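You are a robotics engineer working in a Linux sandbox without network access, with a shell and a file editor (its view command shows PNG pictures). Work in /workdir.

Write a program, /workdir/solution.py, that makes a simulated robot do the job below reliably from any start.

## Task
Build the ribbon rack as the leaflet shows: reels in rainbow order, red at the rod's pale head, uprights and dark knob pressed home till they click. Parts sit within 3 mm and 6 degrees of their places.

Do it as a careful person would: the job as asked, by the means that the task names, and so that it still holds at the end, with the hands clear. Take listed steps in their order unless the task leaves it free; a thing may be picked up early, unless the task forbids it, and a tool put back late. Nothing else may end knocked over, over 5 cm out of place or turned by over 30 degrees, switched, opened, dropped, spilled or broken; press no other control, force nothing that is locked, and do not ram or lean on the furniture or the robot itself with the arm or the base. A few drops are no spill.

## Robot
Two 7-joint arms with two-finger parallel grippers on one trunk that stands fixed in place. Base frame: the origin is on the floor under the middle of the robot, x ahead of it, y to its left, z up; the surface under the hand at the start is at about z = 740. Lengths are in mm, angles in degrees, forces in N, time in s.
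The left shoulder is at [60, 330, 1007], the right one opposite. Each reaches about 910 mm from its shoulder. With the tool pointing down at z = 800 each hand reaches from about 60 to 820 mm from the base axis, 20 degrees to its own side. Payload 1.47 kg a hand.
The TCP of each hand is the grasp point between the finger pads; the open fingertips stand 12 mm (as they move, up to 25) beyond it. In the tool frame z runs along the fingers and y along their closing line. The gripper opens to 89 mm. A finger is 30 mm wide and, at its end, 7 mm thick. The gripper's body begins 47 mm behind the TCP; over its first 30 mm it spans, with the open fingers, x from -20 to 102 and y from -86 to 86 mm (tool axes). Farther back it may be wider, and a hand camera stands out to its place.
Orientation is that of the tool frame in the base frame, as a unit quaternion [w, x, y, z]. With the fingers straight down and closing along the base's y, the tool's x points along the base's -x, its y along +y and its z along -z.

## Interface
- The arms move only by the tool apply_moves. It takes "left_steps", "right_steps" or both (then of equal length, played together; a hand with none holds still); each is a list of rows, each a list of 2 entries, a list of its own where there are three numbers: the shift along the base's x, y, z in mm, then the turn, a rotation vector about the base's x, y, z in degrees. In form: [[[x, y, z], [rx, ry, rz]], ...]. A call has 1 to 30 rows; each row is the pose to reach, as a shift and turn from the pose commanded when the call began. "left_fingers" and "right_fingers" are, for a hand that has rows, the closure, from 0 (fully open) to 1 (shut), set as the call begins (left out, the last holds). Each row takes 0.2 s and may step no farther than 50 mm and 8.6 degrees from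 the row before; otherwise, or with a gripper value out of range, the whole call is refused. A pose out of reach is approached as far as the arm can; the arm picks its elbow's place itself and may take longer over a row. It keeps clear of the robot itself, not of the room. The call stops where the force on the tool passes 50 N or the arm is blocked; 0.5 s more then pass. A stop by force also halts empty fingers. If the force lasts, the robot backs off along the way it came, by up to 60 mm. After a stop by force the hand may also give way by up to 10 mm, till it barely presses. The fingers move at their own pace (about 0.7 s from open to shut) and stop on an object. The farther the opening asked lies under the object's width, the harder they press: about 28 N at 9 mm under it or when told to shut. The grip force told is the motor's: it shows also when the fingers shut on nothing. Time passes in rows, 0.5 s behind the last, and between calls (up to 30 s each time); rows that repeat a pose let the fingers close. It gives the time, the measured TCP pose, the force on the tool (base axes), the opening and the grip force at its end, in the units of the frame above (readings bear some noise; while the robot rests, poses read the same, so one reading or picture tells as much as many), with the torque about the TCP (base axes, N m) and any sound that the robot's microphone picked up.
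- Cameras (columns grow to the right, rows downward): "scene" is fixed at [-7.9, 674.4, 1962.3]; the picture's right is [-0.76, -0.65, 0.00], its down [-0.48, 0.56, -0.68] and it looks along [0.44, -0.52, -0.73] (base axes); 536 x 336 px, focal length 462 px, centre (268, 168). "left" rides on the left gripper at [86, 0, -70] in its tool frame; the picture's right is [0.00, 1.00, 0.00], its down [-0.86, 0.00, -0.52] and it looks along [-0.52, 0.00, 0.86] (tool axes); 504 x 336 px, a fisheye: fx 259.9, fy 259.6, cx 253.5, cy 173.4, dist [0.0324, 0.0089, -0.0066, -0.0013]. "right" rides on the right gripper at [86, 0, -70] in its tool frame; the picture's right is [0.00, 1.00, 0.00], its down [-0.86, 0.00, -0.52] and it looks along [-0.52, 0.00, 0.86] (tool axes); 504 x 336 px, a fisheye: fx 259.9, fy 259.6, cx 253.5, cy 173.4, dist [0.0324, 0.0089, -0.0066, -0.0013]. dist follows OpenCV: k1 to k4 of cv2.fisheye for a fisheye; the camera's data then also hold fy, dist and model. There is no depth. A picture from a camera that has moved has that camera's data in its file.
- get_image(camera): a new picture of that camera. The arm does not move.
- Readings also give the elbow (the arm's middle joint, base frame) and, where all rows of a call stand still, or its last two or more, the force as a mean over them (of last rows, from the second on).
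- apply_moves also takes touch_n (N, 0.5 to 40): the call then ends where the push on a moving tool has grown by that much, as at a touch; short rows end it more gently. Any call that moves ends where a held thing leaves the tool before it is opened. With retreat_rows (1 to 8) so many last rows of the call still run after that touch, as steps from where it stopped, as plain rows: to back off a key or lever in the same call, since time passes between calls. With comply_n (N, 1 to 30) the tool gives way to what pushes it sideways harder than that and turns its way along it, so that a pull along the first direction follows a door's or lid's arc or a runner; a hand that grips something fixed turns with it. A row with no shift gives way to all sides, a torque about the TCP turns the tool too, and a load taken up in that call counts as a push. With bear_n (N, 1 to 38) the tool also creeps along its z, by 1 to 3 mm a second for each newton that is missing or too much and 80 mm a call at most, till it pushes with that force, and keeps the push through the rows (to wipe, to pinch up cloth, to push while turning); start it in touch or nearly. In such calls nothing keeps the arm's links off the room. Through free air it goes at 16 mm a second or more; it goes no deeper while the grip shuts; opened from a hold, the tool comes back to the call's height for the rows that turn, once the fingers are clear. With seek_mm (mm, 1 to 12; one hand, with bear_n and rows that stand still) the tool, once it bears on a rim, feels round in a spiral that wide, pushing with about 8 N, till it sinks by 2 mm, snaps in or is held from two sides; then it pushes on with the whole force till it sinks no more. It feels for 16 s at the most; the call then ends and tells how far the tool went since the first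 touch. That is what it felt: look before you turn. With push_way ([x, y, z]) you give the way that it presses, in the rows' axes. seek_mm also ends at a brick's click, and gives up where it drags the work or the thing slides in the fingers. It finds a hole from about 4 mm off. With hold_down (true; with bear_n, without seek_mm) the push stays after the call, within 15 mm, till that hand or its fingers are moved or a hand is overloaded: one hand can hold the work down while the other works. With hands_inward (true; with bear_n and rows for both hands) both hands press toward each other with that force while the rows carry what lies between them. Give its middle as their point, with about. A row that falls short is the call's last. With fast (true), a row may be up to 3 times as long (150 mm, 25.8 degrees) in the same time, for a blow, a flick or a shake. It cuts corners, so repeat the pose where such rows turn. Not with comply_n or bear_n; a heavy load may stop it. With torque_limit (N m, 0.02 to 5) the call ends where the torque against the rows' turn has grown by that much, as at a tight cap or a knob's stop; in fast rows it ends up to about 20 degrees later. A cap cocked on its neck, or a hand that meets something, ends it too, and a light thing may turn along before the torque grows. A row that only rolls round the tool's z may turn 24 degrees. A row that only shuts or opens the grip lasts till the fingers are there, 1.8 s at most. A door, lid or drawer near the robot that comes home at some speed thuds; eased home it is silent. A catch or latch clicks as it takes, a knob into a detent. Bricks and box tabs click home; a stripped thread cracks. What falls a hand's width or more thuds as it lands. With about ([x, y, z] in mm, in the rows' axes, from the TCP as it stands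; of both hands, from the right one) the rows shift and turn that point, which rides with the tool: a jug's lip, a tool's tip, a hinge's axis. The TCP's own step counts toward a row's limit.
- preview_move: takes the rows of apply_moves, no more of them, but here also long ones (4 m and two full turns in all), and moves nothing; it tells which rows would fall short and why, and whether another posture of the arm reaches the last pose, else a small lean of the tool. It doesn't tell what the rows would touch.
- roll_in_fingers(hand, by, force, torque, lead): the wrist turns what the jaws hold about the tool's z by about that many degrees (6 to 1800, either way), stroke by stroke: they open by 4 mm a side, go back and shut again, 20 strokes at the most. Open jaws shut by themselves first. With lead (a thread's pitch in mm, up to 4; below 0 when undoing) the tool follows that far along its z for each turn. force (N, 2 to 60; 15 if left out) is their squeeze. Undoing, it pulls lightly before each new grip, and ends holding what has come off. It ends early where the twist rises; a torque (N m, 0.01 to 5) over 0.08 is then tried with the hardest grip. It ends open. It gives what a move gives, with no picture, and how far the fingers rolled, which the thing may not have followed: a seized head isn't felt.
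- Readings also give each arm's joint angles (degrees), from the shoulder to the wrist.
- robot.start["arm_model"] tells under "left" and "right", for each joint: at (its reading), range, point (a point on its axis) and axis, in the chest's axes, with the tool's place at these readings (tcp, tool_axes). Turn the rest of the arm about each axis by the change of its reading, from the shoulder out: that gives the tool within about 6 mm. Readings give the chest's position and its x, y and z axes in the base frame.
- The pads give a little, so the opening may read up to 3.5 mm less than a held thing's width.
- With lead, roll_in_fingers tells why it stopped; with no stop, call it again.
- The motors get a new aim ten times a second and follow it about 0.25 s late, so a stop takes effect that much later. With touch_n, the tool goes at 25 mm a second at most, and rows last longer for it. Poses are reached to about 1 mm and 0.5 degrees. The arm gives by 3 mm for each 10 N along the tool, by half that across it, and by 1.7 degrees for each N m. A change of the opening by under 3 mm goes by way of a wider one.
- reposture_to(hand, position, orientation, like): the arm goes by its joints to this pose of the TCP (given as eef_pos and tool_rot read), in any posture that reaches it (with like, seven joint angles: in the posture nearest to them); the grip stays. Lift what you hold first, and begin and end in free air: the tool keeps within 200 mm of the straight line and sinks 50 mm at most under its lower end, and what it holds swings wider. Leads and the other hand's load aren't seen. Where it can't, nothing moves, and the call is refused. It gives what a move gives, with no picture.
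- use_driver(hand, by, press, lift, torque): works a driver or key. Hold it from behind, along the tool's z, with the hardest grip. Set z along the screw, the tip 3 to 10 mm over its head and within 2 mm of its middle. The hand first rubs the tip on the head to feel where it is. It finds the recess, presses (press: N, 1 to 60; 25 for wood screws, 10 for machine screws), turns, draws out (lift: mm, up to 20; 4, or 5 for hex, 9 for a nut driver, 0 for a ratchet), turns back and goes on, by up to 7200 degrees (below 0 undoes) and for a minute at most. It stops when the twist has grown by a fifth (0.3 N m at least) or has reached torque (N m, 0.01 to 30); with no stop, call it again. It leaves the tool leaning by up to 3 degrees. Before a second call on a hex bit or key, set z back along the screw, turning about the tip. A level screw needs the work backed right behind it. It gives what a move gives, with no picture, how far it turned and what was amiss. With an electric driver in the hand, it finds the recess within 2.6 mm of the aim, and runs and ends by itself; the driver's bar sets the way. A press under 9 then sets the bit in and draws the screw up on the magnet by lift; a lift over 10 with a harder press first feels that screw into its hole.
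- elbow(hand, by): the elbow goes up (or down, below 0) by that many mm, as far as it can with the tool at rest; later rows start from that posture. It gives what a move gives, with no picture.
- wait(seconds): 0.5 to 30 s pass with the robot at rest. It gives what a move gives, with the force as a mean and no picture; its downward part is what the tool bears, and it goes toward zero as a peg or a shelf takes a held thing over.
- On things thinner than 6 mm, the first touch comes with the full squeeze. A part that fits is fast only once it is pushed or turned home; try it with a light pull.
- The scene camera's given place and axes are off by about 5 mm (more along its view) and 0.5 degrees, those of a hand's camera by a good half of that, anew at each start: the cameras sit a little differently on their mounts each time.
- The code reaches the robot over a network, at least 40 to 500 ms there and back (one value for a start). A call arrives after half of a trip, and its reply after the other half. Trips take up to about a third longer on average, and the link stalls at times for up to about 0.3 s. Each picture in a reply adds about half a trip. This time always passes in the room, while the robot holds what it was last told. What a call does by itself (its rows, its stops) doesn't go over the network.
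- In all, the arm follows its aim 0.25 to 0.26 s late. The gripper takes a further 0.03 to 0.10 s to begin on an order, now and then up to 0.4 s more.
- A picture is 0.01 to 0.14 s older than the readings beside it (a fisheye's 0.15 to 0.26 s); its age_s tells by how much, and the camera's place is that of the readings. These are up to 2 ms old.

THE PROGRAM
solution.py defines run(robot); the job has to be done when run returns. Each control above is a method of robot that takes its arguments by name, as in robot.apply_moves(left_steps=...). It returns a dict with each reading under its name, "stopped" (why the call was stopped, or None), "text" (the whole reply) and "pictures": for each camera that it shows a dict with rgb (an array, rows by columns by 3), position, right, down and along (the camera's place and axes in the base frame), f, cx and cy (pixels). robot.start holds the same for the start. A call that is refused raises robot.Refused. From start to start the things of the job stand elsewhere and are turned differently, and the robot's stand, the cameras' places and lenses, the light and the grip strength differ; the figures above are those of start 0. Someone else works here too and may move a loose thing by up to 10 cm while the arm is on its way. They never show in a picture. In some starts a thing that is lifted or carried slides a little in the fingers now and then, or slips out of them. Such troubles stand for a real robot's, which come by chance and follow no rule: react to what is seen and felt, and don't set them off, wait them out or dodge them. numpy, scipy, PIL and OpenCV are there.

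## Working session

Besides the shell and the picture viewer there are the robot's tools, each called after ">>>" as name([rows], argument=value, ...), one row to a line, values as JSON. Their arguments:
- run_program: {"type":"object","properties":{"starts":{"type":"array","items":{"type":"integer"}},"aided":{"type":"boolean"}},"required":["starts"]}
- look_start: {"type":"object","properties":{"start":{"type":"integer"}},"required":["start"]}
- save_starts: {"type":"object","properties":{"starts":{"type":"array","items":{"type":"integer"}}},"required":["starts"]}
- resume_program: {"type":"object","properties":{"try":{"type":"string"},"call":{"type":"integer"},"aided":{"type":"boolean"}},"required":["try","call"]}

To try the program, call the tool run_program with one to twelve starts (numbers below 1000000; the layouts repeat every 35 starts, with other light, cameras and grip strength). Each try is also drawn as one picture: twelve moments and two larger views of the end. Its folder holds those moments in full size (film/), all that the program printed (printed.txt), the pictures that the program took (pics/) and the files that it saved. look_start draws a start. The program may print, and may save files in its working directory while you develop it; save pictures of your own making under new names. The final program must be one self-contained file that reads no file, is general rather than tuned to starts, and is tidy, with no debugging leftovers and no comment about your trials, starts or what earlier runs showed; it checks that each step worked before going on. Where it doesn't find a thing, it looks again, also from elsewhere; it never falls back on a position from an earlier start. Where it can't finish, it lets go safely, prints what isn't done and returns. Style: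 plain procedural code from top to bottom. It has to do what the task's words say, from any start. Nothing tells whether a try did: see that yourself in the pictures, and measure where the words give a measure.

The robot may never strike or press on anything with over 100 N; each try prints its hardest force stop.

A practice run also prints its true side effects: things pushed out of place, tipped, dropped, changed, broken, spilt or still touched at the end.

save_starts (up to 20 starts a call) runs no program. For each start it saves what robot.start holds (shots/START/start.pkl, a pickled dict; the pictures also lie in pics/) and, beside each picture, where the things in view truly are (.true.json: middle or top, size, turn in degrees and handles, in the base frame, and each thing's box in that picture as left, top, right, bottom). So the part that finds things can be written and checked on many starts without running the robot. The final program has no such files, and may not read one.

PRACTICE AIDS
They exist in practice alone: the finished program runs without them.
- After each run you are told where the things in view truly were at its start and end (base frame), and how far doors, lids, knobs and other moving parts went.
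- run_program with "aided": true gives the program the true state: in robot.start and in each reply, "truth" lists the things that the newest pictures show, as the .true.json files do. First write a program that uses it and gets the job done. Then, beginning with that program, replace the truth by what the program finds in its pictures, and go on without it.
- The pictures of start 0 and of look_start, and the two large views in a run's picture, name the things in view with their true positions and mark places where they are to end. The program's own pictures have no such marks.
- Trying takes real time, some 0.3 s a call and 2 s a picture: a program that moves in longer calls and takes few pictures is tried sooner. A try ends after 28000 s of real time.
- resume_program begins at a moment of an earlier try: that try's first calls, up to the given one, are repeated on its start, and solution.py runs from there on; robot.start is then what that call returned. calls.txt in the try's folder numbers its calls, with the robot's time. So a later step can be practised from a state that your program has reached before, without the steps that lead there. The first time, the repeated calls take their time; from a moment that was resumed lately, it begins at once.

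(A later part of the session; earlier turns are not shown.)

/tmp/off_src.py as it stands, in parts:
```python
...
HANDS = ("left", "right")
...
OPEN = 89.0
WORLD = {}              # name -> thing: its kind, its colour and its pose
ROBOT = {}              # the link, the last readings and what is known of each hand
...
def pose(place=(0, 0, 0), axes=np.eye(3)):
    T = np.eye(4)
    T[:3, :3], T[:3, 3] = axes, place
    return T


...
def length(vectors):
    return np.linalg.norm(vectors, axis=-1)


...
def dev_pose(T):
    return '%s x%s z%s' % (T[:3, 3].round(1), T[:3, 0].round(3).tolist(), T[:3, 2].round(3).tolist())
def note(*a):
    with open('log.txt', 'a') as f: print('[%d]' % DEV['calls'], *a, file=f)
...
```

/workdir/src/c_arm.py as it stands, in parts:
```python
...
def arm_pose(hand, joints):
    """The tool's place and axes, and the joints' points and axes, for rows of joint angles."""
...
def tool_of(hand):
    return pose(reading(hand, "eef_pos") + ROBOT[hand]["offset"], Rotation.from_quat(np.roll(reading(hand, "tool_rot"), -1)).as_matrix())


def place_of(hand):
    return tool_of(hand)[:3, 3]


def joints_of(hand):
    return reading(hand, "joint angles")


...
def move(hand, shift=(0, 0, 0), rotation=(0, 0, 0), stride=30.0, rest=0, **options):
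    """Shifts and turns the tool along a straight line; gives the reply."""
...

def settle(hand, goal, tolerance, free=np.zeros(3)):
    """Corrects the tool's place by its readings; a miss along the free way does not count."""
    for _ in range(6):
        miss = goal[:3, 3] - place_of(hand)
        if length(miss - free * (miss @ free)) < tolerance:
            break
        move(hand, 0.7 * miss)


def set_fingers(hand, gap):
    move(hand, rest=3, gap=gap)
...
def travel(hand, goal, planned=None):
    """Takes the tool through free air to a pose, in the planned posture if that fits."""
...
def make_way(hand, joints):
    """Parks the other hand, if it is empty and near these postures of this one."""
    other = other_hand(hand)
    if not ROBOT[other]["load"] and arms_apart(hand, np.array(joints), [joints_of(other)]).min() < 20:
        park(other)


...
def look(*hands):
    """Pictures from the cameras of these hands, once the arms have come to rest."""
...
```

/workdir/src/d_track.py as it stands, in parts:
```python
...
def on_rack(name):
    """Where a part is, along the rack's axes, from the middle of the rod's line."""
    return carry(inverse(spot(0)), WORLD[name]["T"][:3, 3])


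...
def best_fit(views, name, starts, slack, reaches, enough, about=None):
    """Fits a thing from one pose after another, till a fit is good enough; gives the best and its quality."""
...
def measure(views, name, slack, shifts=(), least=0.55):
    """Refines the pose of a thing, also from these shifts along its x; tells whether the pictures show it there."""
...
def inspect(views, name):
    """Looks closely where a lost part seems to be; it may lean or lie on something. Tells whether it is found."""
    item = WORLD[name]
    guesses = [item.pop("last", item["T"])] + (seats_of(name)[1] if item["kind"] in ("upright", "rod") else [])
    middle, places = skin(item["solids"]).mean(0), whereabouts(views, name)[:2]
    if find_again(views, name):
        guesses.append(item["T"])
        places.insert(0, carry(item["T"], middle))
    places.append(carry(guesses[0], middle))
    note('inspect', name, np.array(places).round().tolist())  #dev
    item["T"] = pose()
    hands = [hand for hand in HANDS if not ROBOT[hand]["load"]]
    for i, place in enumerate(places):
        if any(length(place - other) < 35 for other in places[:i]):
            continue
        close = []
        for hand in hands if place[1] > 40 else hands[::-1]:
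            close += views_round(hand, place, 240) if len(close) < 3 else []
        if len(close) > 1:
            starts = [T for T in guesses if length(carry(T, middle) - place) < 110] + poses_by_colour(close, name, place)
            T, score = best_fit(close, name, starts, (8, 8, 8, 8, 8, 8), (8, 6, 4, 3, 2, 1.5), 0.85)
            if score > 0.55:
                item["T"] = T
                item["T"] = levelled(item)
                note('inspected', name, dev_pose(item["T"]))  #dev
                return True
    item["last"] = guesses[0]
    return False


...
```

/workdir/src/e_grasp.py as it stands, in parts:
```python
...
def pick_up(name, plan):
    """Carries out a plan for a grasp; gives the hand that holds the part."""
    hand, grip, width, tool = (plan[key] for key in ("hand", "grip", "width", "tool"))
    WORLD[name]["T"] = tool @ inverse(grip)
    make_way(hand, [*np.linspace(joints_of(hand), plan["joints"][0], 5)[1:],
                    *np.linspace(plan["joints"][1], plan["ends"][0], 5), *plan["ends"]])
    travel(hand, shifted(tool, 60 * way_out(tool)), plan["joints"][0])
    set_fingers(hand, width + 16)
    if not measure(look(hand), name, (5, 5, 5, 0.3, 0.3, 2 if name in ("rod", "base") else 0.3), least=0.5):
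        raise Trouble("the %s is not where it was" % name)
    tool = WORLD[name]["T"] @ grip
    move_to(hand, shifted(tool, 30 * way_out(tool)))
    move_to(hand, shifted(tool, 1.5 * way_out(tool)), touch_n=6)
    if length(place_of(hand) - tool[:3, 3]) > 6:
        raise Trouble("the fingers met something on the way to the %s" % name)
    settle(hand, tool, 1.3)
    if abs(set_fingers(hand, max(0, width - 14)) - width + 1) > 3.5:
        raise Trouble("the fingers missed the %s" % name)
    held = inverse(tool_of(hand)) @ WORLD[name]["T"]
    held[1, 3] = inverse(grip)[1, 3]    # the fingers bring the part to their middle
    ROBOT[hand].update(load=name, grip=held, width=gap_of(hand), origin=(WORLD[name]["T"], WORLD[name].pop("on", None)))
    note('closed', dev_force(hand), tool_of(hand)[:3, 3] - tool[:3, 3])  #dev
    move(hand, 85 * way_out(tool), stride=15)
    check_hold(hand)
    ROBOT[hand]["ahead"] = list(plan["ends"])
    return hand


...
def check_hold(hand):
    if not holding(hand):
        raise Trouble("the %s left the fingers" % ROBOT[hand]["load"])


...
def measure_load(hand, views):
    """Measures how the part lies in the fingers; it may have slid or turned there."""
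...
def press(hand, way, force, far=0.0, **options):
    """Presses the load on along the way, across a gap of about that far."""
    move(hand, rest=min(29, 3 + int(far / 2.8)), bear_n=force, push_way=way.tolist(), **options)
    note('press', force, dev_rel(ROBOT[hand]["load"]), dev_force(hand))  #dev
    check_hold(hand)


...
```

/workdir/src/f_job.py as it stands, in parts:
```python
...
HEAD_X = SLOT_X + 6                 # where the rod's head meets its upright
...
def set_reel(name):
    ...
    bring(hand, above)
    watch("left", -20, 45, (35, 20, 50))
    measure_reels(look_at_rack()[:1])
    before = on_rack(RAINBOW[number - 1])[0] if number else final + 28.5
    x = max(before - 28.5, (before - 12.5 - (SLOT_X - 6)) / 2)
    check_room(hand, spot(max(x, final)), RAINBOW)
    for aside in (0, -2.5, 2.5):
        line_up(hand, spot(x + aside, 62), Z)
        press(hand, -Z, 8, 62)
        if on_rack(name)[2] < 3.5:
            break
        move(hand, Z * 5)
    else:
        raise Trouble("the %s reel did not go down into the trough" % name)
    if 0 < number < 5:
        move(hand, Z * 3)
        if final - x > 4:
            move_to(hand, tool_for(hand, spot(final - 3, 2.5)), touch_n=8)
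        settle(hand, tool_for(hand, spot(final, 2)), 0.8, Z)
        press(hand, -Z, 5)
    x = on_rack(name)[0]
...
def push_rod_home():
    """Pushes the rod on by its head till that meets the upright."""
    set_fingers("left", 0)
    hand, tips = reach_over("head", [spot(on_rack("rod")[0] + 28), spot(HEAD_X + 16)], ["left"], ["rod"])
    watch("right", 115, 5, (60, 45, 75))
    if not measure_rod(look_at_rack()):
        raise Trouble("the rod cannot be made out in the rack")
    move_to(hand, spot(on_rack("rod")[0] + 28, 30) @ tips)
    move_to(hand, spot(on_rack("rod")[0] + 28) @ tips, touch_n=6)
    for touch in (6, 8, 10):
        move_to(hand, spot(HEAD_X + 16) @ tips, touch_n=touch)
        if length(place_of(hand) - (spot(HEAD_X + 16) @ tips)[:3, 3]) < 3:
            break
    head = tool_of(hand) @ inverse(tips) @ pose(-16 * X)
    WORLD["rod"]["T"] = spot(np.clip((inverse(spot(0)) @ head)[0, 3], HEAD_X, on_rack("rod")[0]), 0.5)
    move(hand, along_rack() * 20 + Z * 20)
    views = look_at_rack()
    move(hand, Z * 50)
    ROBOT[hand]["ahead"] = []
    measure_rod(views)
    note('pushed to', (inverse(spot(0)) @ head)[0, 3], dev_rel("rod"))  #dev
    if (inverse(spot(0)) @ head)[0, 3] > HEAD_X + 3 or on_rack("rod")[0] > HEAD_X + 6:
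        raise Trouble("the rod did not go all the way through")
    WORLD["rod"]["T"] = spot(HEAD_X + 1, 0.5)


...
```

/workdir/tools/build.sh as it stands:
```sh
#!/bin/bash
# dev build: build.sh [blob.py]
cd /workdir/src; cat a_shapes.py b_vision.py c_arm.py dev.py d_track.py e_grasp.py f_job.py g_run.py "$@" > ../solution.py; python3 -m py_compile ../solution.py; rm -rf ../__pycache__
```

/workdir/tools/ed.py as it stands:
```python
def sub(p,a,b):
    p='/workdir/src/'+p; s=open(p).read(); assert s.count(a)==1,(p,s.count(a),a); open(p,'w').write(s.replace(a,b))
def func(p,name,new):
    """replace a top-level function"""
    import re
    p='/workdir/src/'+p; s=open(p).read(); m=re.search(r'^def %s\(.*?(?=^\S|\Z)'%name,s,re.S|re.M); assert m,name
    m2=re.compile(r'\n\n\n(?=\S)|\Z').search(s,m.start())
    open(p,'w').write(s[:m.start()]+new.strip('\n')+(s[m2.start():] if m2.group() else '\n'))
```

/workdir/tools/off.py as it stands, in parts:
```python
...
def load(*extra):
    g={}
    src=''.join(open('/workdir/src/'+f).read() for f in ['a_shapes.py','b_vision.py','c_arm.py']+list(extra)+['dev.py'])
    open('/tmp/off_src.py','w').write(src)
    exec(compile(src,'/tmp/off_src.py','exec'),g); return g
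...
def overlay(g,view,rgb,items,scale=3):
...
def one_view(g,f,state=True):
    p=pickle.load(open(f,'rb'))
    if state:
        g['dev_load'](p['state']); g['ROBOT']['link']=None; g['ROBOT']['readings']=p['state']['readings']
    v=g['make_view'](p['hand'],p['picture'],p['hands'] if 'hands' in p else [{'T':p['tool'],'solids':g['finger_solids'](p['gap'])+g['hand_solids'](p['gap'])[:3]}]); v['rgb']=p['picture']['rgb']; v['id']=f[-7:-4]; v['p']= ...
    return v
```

```bash
cd /workdir; sed -n '/^\[107\] plan upright 2 6.7/,/^\[13[0-9]\]/p' runs/020_start60/log.txt | cut -c1-200 | head -14; grep -A40 '^\[93\] inspected' runs/020_start43/log.txt | grep -E 'plan|<|press|closed' | cut -c1-150 | head -12; mkdir -p /tmp/mix; cp runs/020_start43/v0{87,90,93}.pkl runs/020_start58/v0{59,62,65}.pkl /tmp/mix/; python3 - <<'EOF'
import sys; sys.path.insert(0,'/workdir/tools')
from off import *
import cv2,numpy as np
g=load(); ims=[]
for n,p,x,z,name in [(k,(597.3,12.9,769.8),(.046,.999,-.017),(.521,-.038,-.853),'upright 1') for k in(87,90,93)]+[(k,(571.9,240.9,765.8),(-.535,-.22,-.816),(-.409,.912,.022),'upright 2') for k in(59,62,65)]:
    v=one_view(g,'/tmp/mix/v%03d.pkl'%n); it=g['WORLD'][name]; it['T']=g['pose'](p,np.array([x,np.cross(z,x),z]).T)
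    im=overlay(g,v,v['rgb'],[it],4); u=(g['project'](v,np.array(p))*4).astype(int); u=np.clip(u,260,[2016-260,1344-260]); ims.append(im[u[1]-250:u[1]+250,u[0]-250:u[0]+250])
cv2.imwrite('v/a.png',np.vstack([np.hstack(ims[:3]),np.hstack(ims[3:])]))
EOF
```

```text
[107] plan upright 2 6.7 left 42
[111] fit upright 2 q 0.78 1 by [ 0.39 -0.1   0.23] [ 0.02  0.01 -0.05]
[115] closed F[0.2 0.  0.7] T[0.02 0.01 0.02] gap 42.0 [0.01 0.48 0.9 ]
[120]    <120 apply_moves stopped in row 8 (left hand): the held thing left the tool; the commanded pose is now the measured one || 
[120] press 8 upright 2 [-64.09 147.61  21.2 ] rot[-61.8 -73.5 -62.1] F[1.2 0.3 1. ] T[0.01 0.04 0.  ] gap 28.1
[120] TROUBLE upright 2 the upright 2 left the fingers
[128] fit holder q 0.79 1 by [-0.06 -0.16  0.29] [ 0.02 -0.07 -0.06]
[128] fit cradle q 0.70 1 by [ 0.13 -0.27  0.11] [0.   0.04 0.19]
[128] fit base q 0.86 1 by [-0.16 -0.    0.25] [ 0.03 -0.01  0.02]
[128] fit red q 0.92 1 by [-0.07  0.2   0.1 ] [-0.1  -0.04 -0.  ]
[128] fit orange q 0.87 1 by [0.11 0.12 0.6 ] [0.02 0.03 0.  ]
[128] fit yellow q 0.88 1 by [0.   0.14 0.11] [-0.03 -0.02 -0.  ]
[128] fit green q 0.89 1 by [-0.05  0.11  0.14] [-0.03  0.05  0.  ]
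[128] fit blue q 0.80 1 by [-0.01  0.07 -0.02] [-0.01  0.01  0.  ]
[93] plan upright 1 1000.0 None None
[93] plan upright 1 71.1 right 42
[93] plan upright 1 1000.0 None None
[120] plan upright 1 1000.0 None None
[120] plan upright 1 74.1 right 42
[120] plan upright 1 1000.0 None None
[147] plan upright 1 1000.0 None None
[147] plan upright 1 74.1 right 42
```

View /workdir/v/a.png

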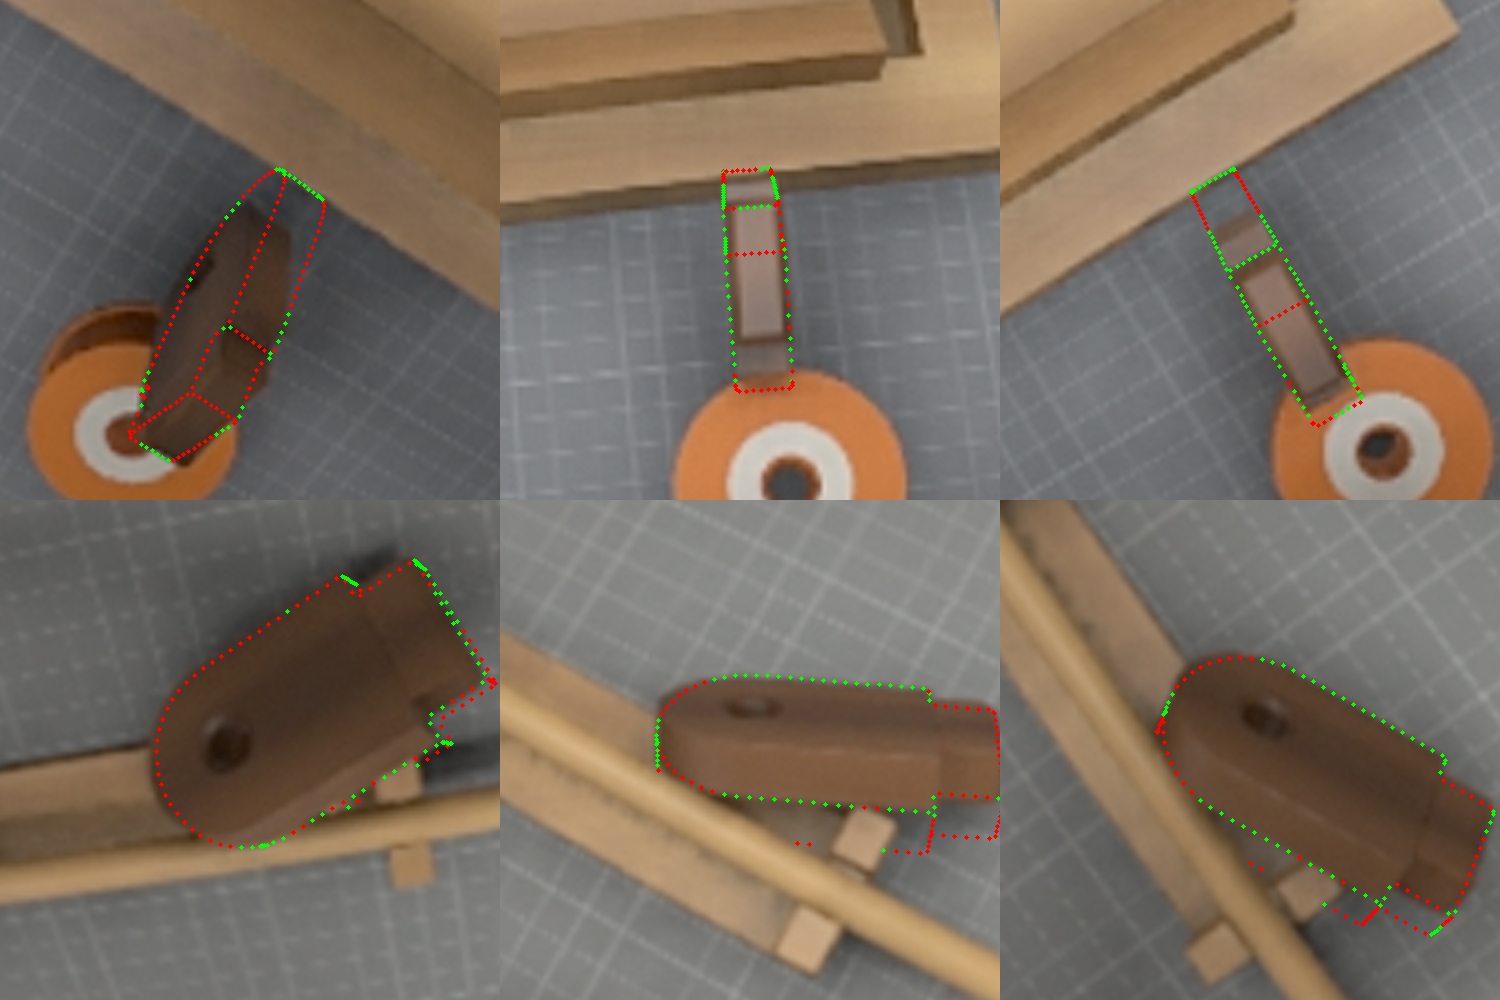

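```bash
cd /workdir; cat > /tmp/e6.py <<'EOF'
import sys; sys.path.insert(0,'/workdir/tools')
from ed import *
sub('e_grasp.py','''    if not measure(look(hand), name, (5, 5, 5, 0.3, 0.3, 2 if name in ("rod", "base") else 0.3), least=0.5):''',
'''    slack = (5, 5, 5, 0.3, 0.3, 2 if name in ("rod", "base") else 0.3)
    if not measure(look(hand), name, slack, least=0.38 if name == "knob" else 0.5):''')
sub('f_job.py','''        press(hand, -Z, 8, 62)
        if on_rack(name)[2] < 3.5:
''','''        press(hand, -Z, 8, 62)
        if on_rack(name)[2] > 3.5:
            measure_load(hand, look(*HANDS))
        if on_rack(name)[2] < 3.5:
''')
func('c_arm.py','settle','''
def settle(hand, goal, tolerance, free=np.zeros(3)):
    """Corrects the tool's place by its readings; a miss along the free way does not count and is not forced."""
    for _ in range(6):
        miss = goal[:3, 3] - place_of(hand)
        across = miss - free * (miss @ free)
        if length(across) < tolerance:
            break
        move(hand, 0.7 * (across + free * np.clip(miss @ free, -2, 2)))
''')
sub('f_job.py','''> HEAD_X + 3 or on_rack("rod")[0] > HEAD_X + 6:''','''> HEAD_X + 5 or on_rack("rod")[0] > HEAD_X + 8:''')
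sub('d_track.py','''(8, 6, 4, 3, 2, 1.5), 0.85)
            if score > 0.55:''','''(8, 6, 4, 3, 2, 1.5), 0.85)
            starts = [T] + [T @ pose(sign * 4 * axis) for axis in (X, Y, Z) for sign in (1, -1)]
            T, score = best_fit(close, name, starts, (8, 8, 8, 8, 8, 8), (4, 3, 2, 1.5, 1.5), 0.75)
            if score > 0.55:''')
EOF
python3 /tmp/e6.py
cat > src/t_drop2.py <<'EOF'


import random
DROPS = {'rng': None, 'done': set(), 'p': {'reel': .45, 'upright': .4, 'rod': .9, 'knob': 1, 'base': 0}}
def dev_drop(hand):
    name = ROBOT[hand]['load']; w = ROBOT[hand]['width']
    note('DROP', name, dev_pose(WORLD[name]['T']))
    move(hand, rest=2, gap=min(OPEN, w + 12)); move(hand, rest=3, gap=max(0, w - 14))
def dev_chance(hand, share):
    name = ROBOT[hand]['load']
    if name and name not in DROPS['done']:
        rng = DROPS['rng'] = DROPS['rng'] or random.Random(str(ROBOT['link'].start['left_joint angles']) + str(WORLD['red']['T'][0, 3]))
        if rng.random() < share:
            DROPS['done'].add(name)
            return rng.random() < DROPS['p'][WORLD[name]['kind']]
_bring, _line_up, _play = bring, line_up, play
def bring(hand, goal):
    if dev_chance(hand, .3):
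        make_way(hand, ROBOT[hand]['ahead'])
        mid = joints_of(hand) + DROPS['rng'].uniform(.6, .95) * (ROBOT[hand]['ahead'][0] - joints_of(hand)); place, R = arm_pose(hand, mid[None])[:2]
        travel(hand, pose(place[0], R[0]), mid); dev_drop(hand); check_hold(hand)
    _bring(hand, goal)
    if dev_chance(hand, .6): dev_drop(hand); check_hold(hand)
def line_up(hand, goal, way):
    _line_up(hand, goal, way)
    if dev_chance(hand, .5 if ROBOT[hand]['load'] == 'rod' else 1): dev_drop(hand); check_hold(hand)
def play(hand, rows, gap=None, **options):
    r = _play(hand, rows, gap, **options)
    if options.get('bear_n') == 4 and dev_chance(hand, 1): ROBOT[hand]['aim'] = tool_of(hand); dev_drop(hand)
    return r
EOF
tools/build.sh t_drop2.py
```

```text
(no output)
```

>>> run_program(starts=[61,62,63,64,65,66,67,68], aided=true)

```text
start 61: the program ran to its end; ended at 504 s after 196 calls; force stops 0; side effects: none; picture: runs/021_start61/film.png
truly, at the start (base frame, mm): ribbon rack base middle [663.0, 50.0, 769.0], turned -90.0 degrees; ribbon rod middle [552.0, 261.0, 774.0], turned 0.0 degrees; red ribbon reel middle [615.0, -240.0, 761.0], turned -67.0 degrees; orange ribbon reel middle [496.0, 14.0, 761.0], turned 169.0 degrees; yellow ribbon reel middle [738.0, -141.0, 761.0], turned -33.0 degrees; green ribbon reel middle [538.0, -170.0, 761.0], turned -90.0 degrees; blue ribbon reel middle [761.0, -263.0, 761.0], turned -122.0 degrees; purple ribbon reel middle [628.0, -140.0, 761.0], turned -90.0 degrees; walnut upright middle [723.0, 328.0, 790.0], turned -90.0 degrees; walnut upright middle [723.0, 272.0, 790.0], turned -90.0 degrees; walnut end knob middle [474.0, -111.0, 758.0], turned 48.0 degrees; rod cradle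 middle [553.0, 270.0, 762.0], turned -90.0 degrees; grey project board middle [623.0, 50.0, 744.0], turned -90.0 degrees; upright holder middle [723.0, 300.0, 758.0], turned -90.0 degrees; pink baby t-shirt middle [677.0, -446.0, 773.0]
truly, at the end (base frame, mm): ribbon rack base middle [663.0, 50.0, 769.0], turned -90.0 degrees; ribbon rod middle [552.0, 261.0, 774.0], turned 0.0 degrees; red ribbon reel middle [615.0, -240.0, 761.0], turned -67.0 degrees; orange ribbon reel middle [496.0, 14.0, 761.0], turned 169.0 degrees; yellow ribbon reel middle [738.0, -141.0, 761.0], turned -33.0 degrees; green ribbon reel middle [538.0, -170.0, 761.0], turned -90.0 degrees; blue ribbon reel middle [761.0, -263.0, 761.0], turned -122.0 degrees; purple ribbon reel middle [628.0, -140.0, 761.0], turned -90.0 degrees; walnut upright middle [663.0, 135.0, 792.0], turned -90.0 degrees; walnut upright middle [765.0, 46.0, 770.0], turned -89.0 degrees; walnut end knob middle [474.0, -111.0, 758.0], turned 48.0 degrees; rod cradle middle [553.0, 270.0, 762.0], turned -90.0 degrees; pink baby t-shirt middle [677.0, -446.0, 773.0]
Trouble with the upright 1: the upright 1 left the fingers
Trouble with the upright 1: no hand has room for the work
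Trouble with the upright 1: no hand has room for the work
Trouble with the upright 1: no hand has room for the work
Trouble with the upright 1: no hand has room for the work
Trouble with the upright 1: no hand has room for the work
Trouble with the upright 1: no hand has room for the work
Not done: fit_upright (upright 1), set_reel (red), set_reel (orange), set_reel (yellow), set_reel (green), set_reel (blue), set_reel (purple), start_rod (rod), push_rod_home (rod), fit_knob (knob), spread_reels (base), check_rack (base); no hand has room for the work.

start 62: the program ran to its end; ended at 309 s after 199 calls; force stops 0; side effects: rr red is still touched; picture: runs/021_start62/film.png
truly, at the start (base frame, mm): ribbon rack base middle [663.0, 50.0, 769.0], turned -90.0 degrees; ribbon rod middle [552.0, 261.0, 774.0], turned 0.0 degrees; red ribbon reel middle [604.0, -296.0, 761.0], turned -119.0 degrees; orange ribbon reel middle [478.0, -25.0, 761.0], turned -88.0 degrees; yellow ribbon reel middle [723.0, -150.0, 761.0], turned -90.0 degrees; green ribbon reel middle [506.0, -151.0, 761.0], turned 13.0 degrees; blue ribbon reel middle [748.0, -329.0, 758.0], turned 104.0 degrees; purple ribbon reel middle [619.0, -145.0, 761.0], turned -47.0 degrees; walnut upright middle [723.0, 328.0, 790.0], turned -90.0 degrees; walnut upright middle [723.0, 272.0, 790.0], turned -90.0 degrees; walnut end knob middle [564.0, -65.0, 758.0], turned 178.0 degrees; rod cradle middle [553.0, 270.0, 762.0], turned -90.0 degrees; grey project board middle [623.0, 50.0, 744.0], turned -90.0 degrees
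truly, at the end (base frame, mm): ribbon rack base middle [663.0, 50.0, 769.0], turned -90.0 degrees; ribbon rod middle [552.0, 261.0, 774.0], turned 0.0 degrees; red ribbon reel middle [170.0, 358.0, 749.0], turned -71.0 degrees; orange ribbon reel middle [478.0, -25.0, 761.0], turned -88.0 degrees; yellow ribbon reel middle [723.0, -150.0, 761.0], turned -90.0 degrees; green ribbon reel middle [506.0, -151.0, 761.0], turned 13.0 degrees; blue ribbon reel middle [748.0, -329.0, 758.0], turned 104.0 degrees; purple ribbon reel middle [619.0, -145.0, 761.0], turned -47.0 degrees; walnut upright middle [663.0, 135.0, 792.0], turned -90.0 degrees; walnut upright middle [663.0, -35.0, 792.0], turned -90.0 degrees; walnut end knob middle [564.0, -65.0, 758.0], turned 178.0 degrees; rod cradle middle [553.0, 270.0, 762.0], turned -90.0 degrees; pink baby t-shirt middle [677.0, -446.0, 773.0]
Trouble with the red: the red left the fingers
Trouble with the red: the left hand did not get where it had to go
Trouble with the red: the left hand did not get where it had to go
Trouble with the red: the left hand did not get where it had to go
Trouble with the red: the left hand did not get where it had to go
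Trouble with the red: the left hand did not get where it had to go
Trouble with the red: the left hand did not get where it had to go
Not done: set_reel (red), set_reel (orange), set_reel (yellow), set_reel (green), set_reel (blue), set_reel (purple), start_rod (rod), push_rod_home (rod), fit_knob (knob), spread_reels (base), check_rack (base); the left hand did not get where it had to go.

start 63: the program ran to its end; ended at 1671 s after 641 calls; force stops 0; side effects: none; picture: runs/021_start63/film.png
truly, at the start (base frame, mm): ribbon rack base middle [669.0, 70.0, 769.0], turned -111.0 degrees; ribbon rod middle [552.0, 261.0, 774.0], turned 0.0 degrees; red ribbon reel middle [570.0, -308.0, 761.0], turned 108.0 degrees; orange ribbon reel middle [483.0, 6.0, 761.0], turned -163.0 degrees; yellow ribbon reel middle [706.0, -154.0, 761.0], turned 13.0 degrees; green ribbon reel middle [497.0, -175.0, 761.0], turned 52.0 degrees; blue ribbon reel middle [678.0, -318.0, 760.0], turned 164.0 degrees; purple ribbon reel middle [628.0, -140.0, 761.0], turned -90.0 degrees; walnut upright middle [723.0, 328.0, 790.0], turned -90.0 degrees; walnut upright middle [723.0, 272.0, 790.0], turned -90.0 degrees; walnut end knob middle [473.0, -72.0, 758.0], turned -79.0 degrees; rod cradle middle [553.0, 270.0, 762.0], turned -90.0 degrees; grey project board middle [623.0, 50.0, 744.0], turned -90.0 degrees; pink baby t-shirt middle [677.0, -446.0, 773.0]; upright holder middle [723.0, 300.0, 758.0], turned -90.0 degrees
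truly, at the end (base frame, mm): ribbon rack base middle [670.0, 71.0, 769.0], turned -111.0 degrees; ribbon rod middle [772.0, 252.0, 755.0], turned -53.0 degrees; red ribbon reel middle [693.0, 133.0, 807.0], turned -21.0 degrees; orange ribbon reel middle [685.0, 109.0, 807.0], turned 159.0 degrees; yellow ribbon reel middle [675.0, 86.0, 808.0], turned -21.0 degrees; green ribbon reel middle [666.0, 63.0, 808.0], turned -21.0 degrees; blue ribbon reel middle [658.0, 39.0, 808.0], turned 159.0 degrees; purple ribbon reel middle [648.0, 14.0, 807.0], turned 159.0 degrees; walnut upright middle [699.0, 150.0, 792.0], turned -111.0 degrees; walnut upright middle [640.0, -9.0, 792.0], turned -111.0 degrees; walnut end knob middle [473.0, -72.0, 758.0], turned -79.0 degrees; rod cradle middle [552.0, 270.0, 762.0], turned -91.0 degrees; pink baby t-shirt middle [677.0, -446.0, 773.0]
Trouble with the red: the red left the fingers
Trouble with the orange: the orange left the fingers
Trouble with the blue: the blue left the fingers
Trouble with the rod: the rod left the fingers
Trouble with the rod: no hand has room for the work
Trouble with the rod: no hand has room for the work
Trouble with the rod: no hand has room for the work
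Trouble with the rod: no hand could take the rod where it lay
Trouble with the rod: no hand could take the rod where it lay
Trouble with the rod: no hand could take the rod where it lay
Not done: start_rod (rod), push_rod_home (rod), fit_knob (knob), spread_reels (base), check_rack (base); no hand could take the rod where it lay.

start 64: the program ran to its end; ended at 553 s after 179 calls; force stops 0; side effects: none; picture: runs/021_start64/film.png
truly, at the start (base frame, mm): ribbon rack base middle [678.0, 194.0, 769.0], turned -112.0 degrees; ribbon rod middle [552.0, 361.0, 774.0], turned 0.0 degrees; red ribbon reel middle [558.0, -231.0, 758.0], turned -98.0 degrees; orange ribbon reel middle [538.0, 110.0, 761.0], turned -90.0 degrees; yellow ribbon reel middle [723.0, -50.0, 761.0], turned -90.0 degrees; green ribbon reel middle [516.0, -49.0, 761.0], turned -8.0 degrees; blue ribbon reel middle [697.0, -180.0, 761.0], turned 106.0 degrees; purple ribbon reel middle [601.0, -76.0, 761.0], turned -168.0 degrees; walnut upright middle [723.0, 428.0, 790.0], turned -90.0 degrees; walnut upright middle [723.0, 372.0, 790.0], turned -90.0 degrees; walnut end knob middle [475.0, 75.0, 758.0], turned 139.0 degrees; rod cradle middle [553.0, 370.0, 762.0], turned -90.0 degrees; grey project board middle [623.0, 150.0, 744.0], turned -90.0 degrees
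truly, at the end (base frame, mm): ribbon rack base middle [678.0, 194.0, 769.0], turned -112.0 degrees; ribbon rod middle [552.0, 361.0, 774.0], turned 0.0 degrees; red ribbon reel middle [558.0, -231.0, 758.0], turned -98.0 degrees; orange ribbon reel middle [538.0, 110.0, 761.0], turned -90.0 degrees; yellow ribbon reel middle [723.0, -50.0, 761.0], turned -90.0 degrees; green ribbon reel middle [516.0, -49.0, 761.0], turned -8.0 degrees; blue ribbon reel middle [697.0, -180.0, 761.0], turned 106.0 degrees; purple ribbon reel middle [601.0, -76.0, 761.0], turned -168.0 degrees; walnut upright middle [772.0, 231.0, 755.0], turned -117.0 degrees; walnut upright middle [723.0, 372.0, 790.0], turned -90.0 degrees; walnut end knob middle [475.0, 75.0, 758.0], turned 139.0 degrees; rod cradle middle [553.0, 370.0, 762.0], turned -90.0 degrees; pink baby t-shirt middle [677.0, -346.0, 773.0]; grey project board middle [623.0, 150.0, 744.0], turned -90.0 degrees
Trouble with the upright 2: the upright 2 left the fingers
Trouble with the upright 2: no hand could take the upright 2 where it lay
Trouble with the upright 2: the left hand cannot reach where it has to go
Trouble with the upright 2: the left hand cannot reach where it has to go
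Trouble with the upright 2: the left hand cannot reach where it has to go
Trouble with the upright 2: the left hand cannot reach where it has to go
Trouble with the upright 2: the left hand cannot reach where it has to go
Not done: fit_upright (upright 2), fit_upright (upright 1), set_reel (red), set_reel (orange), set_reel (yellow), set_reel (green), set_reel (blue), set_reel (purple), start_rod (rod), push_rod_home (rod), fit_knob (knob), spread_reels (base), check_rack (base); the left hand cannot reach where it has to go.

start 65: the program ran to its end; ended at 1560 s after 596 calls; force stops 0; side effects: rr blue is still touched; picture: runs/021_start65/film.png
truly, at the start (base frame, mm): ribbon rack base middle [681.0, 23.0, 769.0], turned -103.0 degrees; ribbon rod middle [552.0, 261.0, 774.0], turned 0.0 degrees; red ribbon reel middle [576.0, -283.0, 761.0], turned -69.0 degrees; orange ribbon reel middle [525.0, 4.0, 761.0], turned 143.0 degrees; yellow ribbon reel middle [723.0, -150.0, 761.0], turned -90.0 degrees; green ribbon reel middle [478.0, -148.0, 761.0], turned 162.0 degrees; blue ribbon reel middle [701.0, -241.0, 761.0], turned 103.0 degrees; purple ribbon reel middle [597.0, -151.0, 761.0], turned -167.0 degrees; walnut upright middle [723.0, 328.0, 790.0], turned -90.0 degrees; walnut upright middle [723.0, 272.0, 790.0], turned -90.0 degrees; walnut end knob middle [455.0, 78.0, 755.0], turned -82.0 degrees; rod cradle middle [553.0, 270.0, 762.0], turned -90.0 degrees; grey project board middle [623.0, 50.0, 744.0], turned -90.0 degrees; upright holder middle [723.0, 300.0, 758.0], turned -90.0 degrees
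truly, at the end (base frame, mm): ribbon rack base middle [681.0, 24.0, 769.0], turned -103.0 degrees; ribbon rod middle [552.0, 261.0, 774.0], turned 0.0 degrees; red ribbon reel middle [697.0, 88.0, 807.0], turned 167.0 degrees; orange ribbon reel middle [691.0, 64.0, 808.0], turned 166.0 degrees; yellow ribbon reel middle [685.0, 39.0, 808.0], turned 166.0 degrees; green ribbon reel middle [680.0, 15.0, 808.0], turned 167.0 degrees; blue ribbon reel middle [47.0, 179.0, 767.0], turned -22.0 degrees; purple ribbon reel middle [597.0, -151.0, 761.0], turned -167.0 degrees; walnut upright middle [701.0, 106.0, 792.0], turned -103.0 degrees; walnut upright middle [662.0, -59.0, 792.0], turned -104.0 degrees; walnut end knob middle [455.0, 78.0, 755.0], turned -82.0 degrees; rod cradle middle [553.0, 270.0, 762.0], turned -90.0 degrees; pink baby t-shirt middle [677.0, -446.0, 773.0]
Trouble with the red: the red left the fingers
Trouble with the blue: the blue left the fingers
Trouble with the blue: the blue is nowhere to be seen
Trouble with the blue: the blue is nowhere to be seen
Trouble with the blue: the blue is nowhere to be seen
Trouble with the blue: the blue is nowhere to be seen
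Trouble with the blue: the blue is nowhere to be seen
Trouble with the blue: the blue is nowhere to be seen
Not done: set_reel (blue), set_reel (purple), start_rod (rod), push_rod_home (rod), fit_knob (knob), spread_reels (base), check_rack (base); the blue is nowhere to be seen.

start 66: the program ran to its end; ended at 1433 s after 570 calls; force stops 0; side effects: none; picture: runs/021_start66/film.png
truly, at the start (base frame, mm): ribbon rack base middle [717.0, 50.0, 769.0], turned 89.0 degrees; ribbon rod middle [552.0, 261.0, 774.0], turned 0.0 degrees; red ribbon reel middle [578.0, -257.0, 761.0], turned -74.0 degrees; orange ribbon reel middle [470.0, 26.0, 761.0], turned 12.0 degrees; yellow ribbon reel middle [748.0, -157.0, 761.0], turned -167.0 degrees; green ribbon reel middle [477.0, -203.0, 761.0], turned 158.0 degrees; blue ribbon reel middle [665.0, -308.0, 761.0], turned -77.0 degrees; purple ribbon reel middle [628.0, -140.0, 761.0], turned -90.0 degrees; walnut upright middle [723.0, 328.0, 790.0], turned -90.0 degrees; walnut upright middle [723.0, 272.0, 790.0], turned -90.0 degrees; walnut end knob middle [450.0, -87.0, 754.0], turned -119.0 degrees; rod cradle middle [553.0, 270.0, 762.0], turned -90.0 degrees; grey project board middle [623.0, 50.0, 744.0], turned -90.0 degrees; pink baby t-shirt middle [677.0, -446.0, 773.0]; upright holder middle [723.0, 300.0, 758.0], turned -90.0 degrees
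truly, at the end (base frame, mm): ribbon rack base middle [720.0, 55.0, 769.0], turned 88.0 degrees; ribbon rod middle [720.0, 59.0, 808.0], turned 178.0 degrees; red ribbon reel middle [722.0, 120.0, 808.0], turned 178.0 degrees; orange ribbon reel middle [721.0, 95.0, 808.0], turned -2.0 degrees; yellow ribbon reel middle [720.0, 70.0, 808.0], turned -2.0 degrees; green ribbon reel middle [719.0, 41.0, 808.0], turned 178.0 degrees; blue ribbon reel middle [718.0, 16.0, 808.0], turned -2.0 degrees; purple ribbon reel middle [718.0, -9.0, 808.0], turned 178.0 degrees; walnut upright middle [722.0, 140.0, 792.0], turned -92.0 degrees; walnut upright middle [717.0, -30.0, 792.0], turned -92.0 degrees; walnut end knob middle [716.0, -45.0, 808.0], turned -2.0 degrees; rod cradle middle [551.0, 270.0, 762.0], turned -89.0 degrees; pink baby t-shirt middle [677.0, -446.0, 773.0]
Trouble with the green: the green left the fingers
Trouble with the blue: the blue left the fingers
Trouble with the rod: the rod left the fingers
Trouble with the rod: no hand has room for the work
Trouble with the rod: no hand could take the rod where it lay
Trouble with the knob: the knob left the fingers
Trouble with the knob: no hand could take the knob where it lay
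The ribbon rack is built.

start 67: the program ran to its end; ended at 1880 s after 537 calls; force stops 0; side effects: none; picture: runs/021_start67/film.png
truly, at the start (base frame, mm): ribbon rack base middle [663.0, 50.0, 769.0], turned -90.0 degrees; ribbon rod middle [552.0, 261.0, 774.0], turned 0.0 degrees; red ribbon reel middle [600.0, -278.0, 761.0], turned 118.0 degrees; orange ribbon reel middle [447.0, -24.0, 758.0], turned -65.0 degrees; yellow ribbon reel middle [728.0, -114.0, 761.0], turned -173.0 degrees; green ribbon reel middle [467.0, -205.0, 761.0], turned -170.0 degrees; blue ribbon reel middle [778.0, -289.0, 761.0], turned 46.0 degrees; purple ribbon reel middle [604.0, -165.0, 761.0], turned -105.0 degrees; walnut upright middle [723.0, 328.0, 790.0], turned -90.0 degrees; walnut upright middle [723.0, 272.0, 790.0], turned -90.0 degrees; walnut end knob middle [487.0, -92.0, 758.0], turned -93.0 degrees; yellow baby t-shirt middle [676.0, 555.0, 772.0]
truly, at the end (base frame, mm): ribbon rack base middle [663.0, 50.0, 769.0], turned -90.0 degrees; ribbon rod middle [552.0, 261.0, 774.0], turned 0.0 degrees; red ribbon reel middle [600.0, -278.0, 761.0], turned 118.0 degrees; orange ribbon reel middle [447.0, -24.0, 758.0], turned -65.0 degrees; yellow ribbon reel middle [728.0, -114.0, 761.0], turned -173.0 degrees; green ribbon reel middle [467.0, -205.0, 761.0], turned -170.0 degrees; blue ribbon reel middle [778.0, -289.0, 761.0], turned 46.0 degrees; purple ribbon reel middle [604.0, -165.0, 761.0], turned -105.0 degrees; walnut upright middle [663.0, 135.0, 792.0], turned 90.0 degrees; walnut upright middle [788.0, 56.0, 786.0], turned -89.0 degrees; walnut end knob middle [487.0, -92.0, 758.0], turned -93.0 degrees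; rod cradle middle [553.0, 270.0, 762.0], turned -90.0 degrees; pink baby t-shirt middle [677.0, -446.0, 773.0]
Trouble with the upright 2: the upright 2 left the fingers
Trouble with the upright 2: no hand could take the upright 2 where it lay
Trouble with the upright 1: the upright 1 left the fingers
Trouble with the upright 1: no hand has room for the work
Trouble with the upright 1: no hand has room for the work
Trouble with the upright 1: the upright 1 is nowhere to be seen
Trouble with the upright 1: no hand has room for the work
Trouble with the upright 1: no hand has room for the work
Trouble with the upright 1: the upright 1 is nowhere to be seen
Not done: fit_upright (upright 1), set_reel (red), set_reel (orange), set_reel (yellow), set_reel (green), set_reel (blue), set_reel (purple), start_rod (rod), push_rod_home (rod), fit_knob (knob), spread_reels (base), check_rack (base); the upright 1 is nowhere to be seen.

start 68: the program ran to its end; ended at 2522 s after 908 calls; force stops 0; side effects: none; picture: runs/021_start68/film.png
truly, at the start (base frame, mm): ribbon rack base middle [598.0, 84.0, 769.0], turned -1.0 degrees; ribbon rod middle [552.0, 261.0, 774.0], turned 0.0 degrees; red ribbon reel middle [637.0, -302.0, 761.0], turned 162.0 degrees; orange ribbon reel middle [530.0, -15.0, 761.0], turned 101.0 degrees; yellow ribbon reel middle [723.0, -150.0, 761.0], turned -90.0 degrees; green ribbon reel middle [488.0, -222.0, 761.0], turned 53.0 degrees; blue ribbon reel middle [728.0, -250.0, 761.0], turned -90.0 degrees; purple ribbon reel middle [628.0, -140.0, 761.0], turned -90.0 degrees; walnut upright middle [723.0, 328.0, 790.0], turned -90.0 degrees; walnut upright middle [723.0, 272.0, 790.0], turned -90.0 degrees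; walnut end knob middle [404.0, 30.0, 749.0], turned 89.0 degrees; yellow baby t-shirt middle [676.0, 555.0, 772.0]
truly, at the end (base frame, mm): ribbon rack base middle [633.0, 139.0, 769.0], turned -88.0 degrees; ribbon rod middle [543.0, 283.0, 790.0], turned -14.0 degrees; red ribbon reel middle [523.0, 220.0, 802.0], turned 174.0 degrees; orange ribbon reel middle [514.0, 190.0, 805.0], turned 177.0 degrees; yellow ribbon reel middle [634.0, 147.0, 807.0], turned -178.0 degrees; green ribbon reel middle [633.0, 122.0, 807.0], turned 2.0 degrees; blue ribbon reel middle [634.0, 97.0, 807.0], turned -178.0 degrees; purple ribbon reel middle [635.0, 72.0, 807.0], turned -178.0 degrees; walnut upright middle [540.0, 236.0, 785.0], turned -109.0 degrees; walnut upright middle [636.0, 54.0, 792.0], turned -88.0 degrees; walnut end knob middle [404.0, 30.0, 749.0], turned 89.0 degrees; rod cradle middle [535.0, 267.0, 762.0], turned -104.0 degrees; pink baby t-shirt middle [677.0, -446.0, 773.0]
Trouble with the base: the fingers met something on the way to the base
Trouble with the purple: the purple left the fingers
Trouble with the rod: the rod does not go through the holes
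Trouble with the rod: the base is not where it was
Trouble with the rod: the rod left the fingers
Trouble with the rod: the rod is nowhere to be seen
Trouble with the rod: the rod is nowhere to be seen
Trouble with the rod: the rod is nowhere to be seen
Trouble with the rod: the base is not where it was
Not done: start_rod (rod), push_rod_home (rod), fit_knob (knob), spread_reels (base), check_rack (base); the base is not where it was.
```

```bash
cd /workdir; python3 tools/drops.py 21 | cut -c1-420; sed -n '/saved s08/,/TROUBLE rod the base/p' runs/021_start68/log.txt | grep -vE 'fit (holder|cradle|knob)' | cut -c1-210 | tail -52
```

```text
== 021_start61 spread_reels (base), check_rack (base); no hand has room for the work.
   [72] upright 1: q0.74 @(766,47,769 up0.01 err1.6) !hand has room for the work; q0.74 @(766,47,770 up0.01 err1.2) !hand has room for the work; q0.74 @(766,47,770 up0.02 err1.3) !hand has room for the work; q0.73 @(766,47,769 up0.02 err1.4) !hand has room for the work; q0.73 @(766,47,770 up0.02 err1.2) !hand has room for the work; q0.73 @(766,47,770 up0.01 err1.3) !hand has room for the work;
== 021_start62 ase), check_rack (base); the left hand did not get where it had to go.
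   [93] red: !left hand did not get where it had to go; !left hand did not get where it had to go; !left hand did not get where it had to go; !left hand did not get where it had to go; !left hand did not get where it had to go; !left hand did not get where it had to go;
== 021_start63 ls (base), check_rack (base); no hand could take the rod where it lay.
   [100] red: @(567,150,777 up-0.74 err0.6)
   [166] orange: q0.80 @(666,60,809 up0.01 err1.0)
   [286] blue: @(651,21,807 up0.01 err1.5)
   [376] rod: q0.48 q0.39 q0.32 q0.64 @(697,50,762 up-0.06 err216.0) !hand has room for the work; q0.53 @(701,51,766 up-0.04 err213.6) !hand has room for the work; q0.48 q0.42 q0.49 @(695,52,759 up0.09 err214.3) !hand has room for the work; q0.40 q0.81 @(691,44,730 up0.29 err224.6) !hand could take the rod where it lay; q0.64 @(693,43,728 up0.32 err224.7) !hand could take the rod where it lay; q0.41 q0.85 @(692,45,73
== 021_start64 se), check_rack (base); the left hand cannot reach where it has to go.
   [43] upright 2: q0.68 @(763,258,770 up-0.85 err1.1) !hand could take the upright 2 where it lay; q0.71 @(773,230,755 up-1.00 err1.3) !left hand cannot reach where it has to go; q0.71 @(773,230,755 up-1.00 err1.3) !left hand cannot reach where it has to go; q0.68 @(773,230,756 up1.00 err2.0) !left hand cannot reach where it has to go; q0.71 @(773,230,756 up-1.00 err1.4) !left hand cannot reach where it has to go; q
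== 021_start65 pread_reels (base), check_rack (base); the blue is nowhere to be seen.
   [82] upright 1:
   [104] red: @(696,26,800 up-0.98 err0.7)
   [196] yellow:
   [256] blue: q0.00 q0.00 q0.00 !blue is nowhere to be seen; q0.00 q0.00 q0.00 !blue is nowhere to be seen; q0.00 q0.00 q0.00 !blue is nowhere to be seen; q0.00 q0.00 q0.00 !blue is nowhere to be seen; q0.00 q0.00 q0.00 !blue is nowhere to be seen; q0.00 q0.00 q0.00 !blue is nowhere to be seen;
== 021_start66 The ribbon rack is built.
   [122] orange:
   [182] green: @(580,14,762 up-1.00 err1.1)
   [322] rod: q0.60 @(699,54,774 up-0.02 err198.1) !hand has room for the work; q0.55 @(687,41,747 up0.18 err206.0) !hand could take the rod where it lay; q0.76 @(624,237,758 up0.05 err1.5)
   [443] knob: q0.83 @(551,-45,758 up1.00 err0.7) !hand could take the knob where it lay; q0.78 @(520,77,763 up-0.01 err0.7)
== 021_start67 _reels (base), check_rack (base); the upright 1 is nowhere to be seen.
   [43] upright 2: q0.84 @(671,219,764 up0.96 err0.5) !hand could take the upright 2 where it lay; @(546,89,755 up1.00 err0.9)
   [136] upright 1: q0.41 q0.33 @(664,133,752 up0.10 err39.9) !hand has room for the work; q0.26 q0.50 @(663,132,744 up0.04 err48.6) !hand has room for the work; q0.42 q0.45 q0.32 q0.48 q0.18 q0.42 q0.44 q0.32 !upright 1 is nowhere to be seen; q0.31 q0.63 @(661,133,756 up0.11 err36.2) !hand has room for the work; q0.42 q0.47 q0.51 @(658,132,745 up0.04 err47.2) !hand has room for the work; q0.30 q0.44 q0.40 q0.48 q0.2
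== 021_start68  spread_reels (base), check_rack (base); the base is not where it was.
   [42] !fingers met something on the way to the base;
   [118] upright 1:
   [290] purple: q0.82 @(633,-112,777 up-0.00 err1.1)
   [358] rod: !rod does not go through the holes; !base is not where it was; q0.32 q0.29 q0.29 q0.26 q0.37 q0.31 q0.32 q0.47 q0.36 !rod is nowhere to be seen; q0.30 q0.29 q0.43 q0.29 q0.44 q0.38 q0.32 q0.39 q0.36 !rod is nowhere to be seen; q0.31 q0.30 q0.37 q0.33 q0.41 q0.36 q0.32 q0.43 q0.30 !rod is nowhere to be seen; q0.31 q0.31 q0.28 q0.32 q0.46 q0.28 q0.32 q0.62 @(571,266,806 up-0.11 err0.7) !base is not where 
[279] == saved s08
[279] plan purple 10.7 right 56
[284] fit purple q 0.92 1 by [-0.01 -0.04 -0.92] [-0.  0. -0.]
[288] closed F[-0.1  0.8  0.5] T[0.   0.   0.01] gap 55.9 [ 0.4  -0.31  0.45]
[290] DROP purple [616.1 -76.8 831.6] x[-0.139, 0.894, -0.426] z[-0.097, 0.415, 0.904]
[292] TROUBLE purple the purple left the fingers
[300] fit base q 0.74 1 by [ 0.24  0.42 -0.32] [-0.09  0.01  0.25]
[300] fit rod q 0.71 1 by [-0.48  0.01 -0.2 ] [ 0.01 -0.    0.04]
[300] fit red q 0.82 1 by [-0.49 -1.23 -0.51] [ 0.01 -0.   -0.03]
[300] fit orange q 0.84 1 by [ 0.27 -0.89  0.41] [0.02 0.   0.03]
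[300] fit yellow q 0.83 1 by [ 0.08 -0.69  0.42] [ 0.01  0.   -0.01]
[300] fit green q 0.87 1 by [-0.23 -0.9   0.04] [0.01 0.   0.02]
[300] fit blue q 0.88 1 by [-0.47 -0.74  0.19] [0.11 0.   0.06]
[300] found again purple [ 632.3 -111.7  778.2] x[0.776, 0.631, 0.0] z[-0.0, -0.0, 1.0]
[300] inspect purple [[632.0, -112.0, 778.0], [632.0, -112.0, 778.0], [616.0, -77.0, 832.0]]
[313] fit purple q 0.82 14 by [ 632.78 -111.66  777.28] [12.06  4.37 38.86]
[313] fit purple q 0.82 1 by [ 632.79 -111.65  777.27] [12.08  4.33 38.86]
[313] inspected purple [ 632.8 -111.7  777.3] x[0.777, 0.63, -0.001] z[0.138, -0.169, 0.976]
[313] plan purple 9.1 right 56
[317] fit purple q 0.90 1 by [ 0.32  0.55 -0.07] [-0.02  0.02 -0.01]
[322] closed F[0.3 0.1 1.1] T[0.   0.   0.02] gap 56.0 [ 0.02 -0.49 -0.82]
[328] fit base q 0.82 1 by [ 0.12 -0.03  0.33] [-0.   -0.   -0.18]
[328] fit purple q 0.91 1 by [ 0.27 -0.59 -0.15] [-0.32 -0.    0.  ]
[328] reels [ 65.35  40.42  14.96 -10.14 -35.03] [0.78 0.76 0.77 0.82 0.78]
[331] press 8 purple [-62.07  -0.31  59.23] rot[-0.1  0.1  0.1] F[-3.7 -1.8  7.4] T[0.02 0.06 0.04] gap 56.0
[335] fit purple q 0.85 1 by [-0.33 -0.44 -0.15] [0.03 0.   0.16]
[335] == saved s09
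[335] plan rod 7.7 left 10
[339] fit rod q 0.74 1 by [ 0.49  1.5  -0.87] [ 0.01  0.   -0.15]
[343] closed F[ 0.  -0.4  0.4] T[0.   0.   0.02] gap 10.0 [ 0.45 -0.18  0.62]
[350] fit base q 0.83 1 by [ 0.16 -0.37  0.33] [0.  0.  0.4]
[350] fit rod q 0.75 1 by [ 0.4  -1.86 -0.91] [-1.04 -0.05  0.27]
[354] fit base q 0.85 1 by [ 0.02  0.02 -0.12] [-0.   -0.   -0.08]
[354] fit rod q 0.72 1 by [-0.35 -0.21  0.52] [0.02 0.02 0.01]
[358] DROP rod [641.3 284.7 808.7] x[-0.014, 1.0, -0.001] z[0.001, 0.001, 1.0]
[360] thread rod [233.66   0.59  60.4 ] rot[-0.  -0.1 -0. ] F[ 0.  -0.3  0.1] T[ 0.03  0.03 -0.04] gap 10.1
[361] thread rod [224.2   -0.47  60.67] rot[ 0.1 -0.3  0.1] F[0.  3.4 0.2] T[ 0.11 -0.01 -0.01] gap 10.1
[362] thread rod [217.38   0.31  60.53] rot[-0.  -0.1  0.2] F[0.2 2.1 0.8] T[ 0.09 -0.01  0.  ] gap 9.3
[363] thread rod [211.81  -0.09  60.35] rot[-0.  -0.3  0.3] F[0.5 2.6 0.3] T[0.11 0.01 0.01] gap 9.3
[364] thread rod [206.92   0.86  60.84] rot[-0.  -0.3  0.3] F[0.1 3.6 0.7] T[0.12 0.02 0.01] gap 9.3
[365] thread rod [203.06  -0.72  60.61] rot[ 0.1 -0.1  0.1] F[-0.3  3.3  0.3] T[ 0.05  0.01 -0.03] gap 9.3
[366] thread rod [199.86  -0.51  61.09] rot[ 0.1 -0.1  0.2] F[ 0.   2.8 -0.2] T[ 0.06 -0.04  0.03] gap 9.3
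[367] thread rod [196.52  -0.28  61.56] rot[-0.   0.   0.2] F[-0.4  3.3  0.9] T[ 0.02 -0.01  0.01] gap 9.3
[368] TROUBLE rod the rod does not go through the holes
[379] fit base q 0.41 1 by [-0.6  -1.28  5.78] [-0.   -0.   -1.13]
[379] TROUBLE rod the base is not where it was
```

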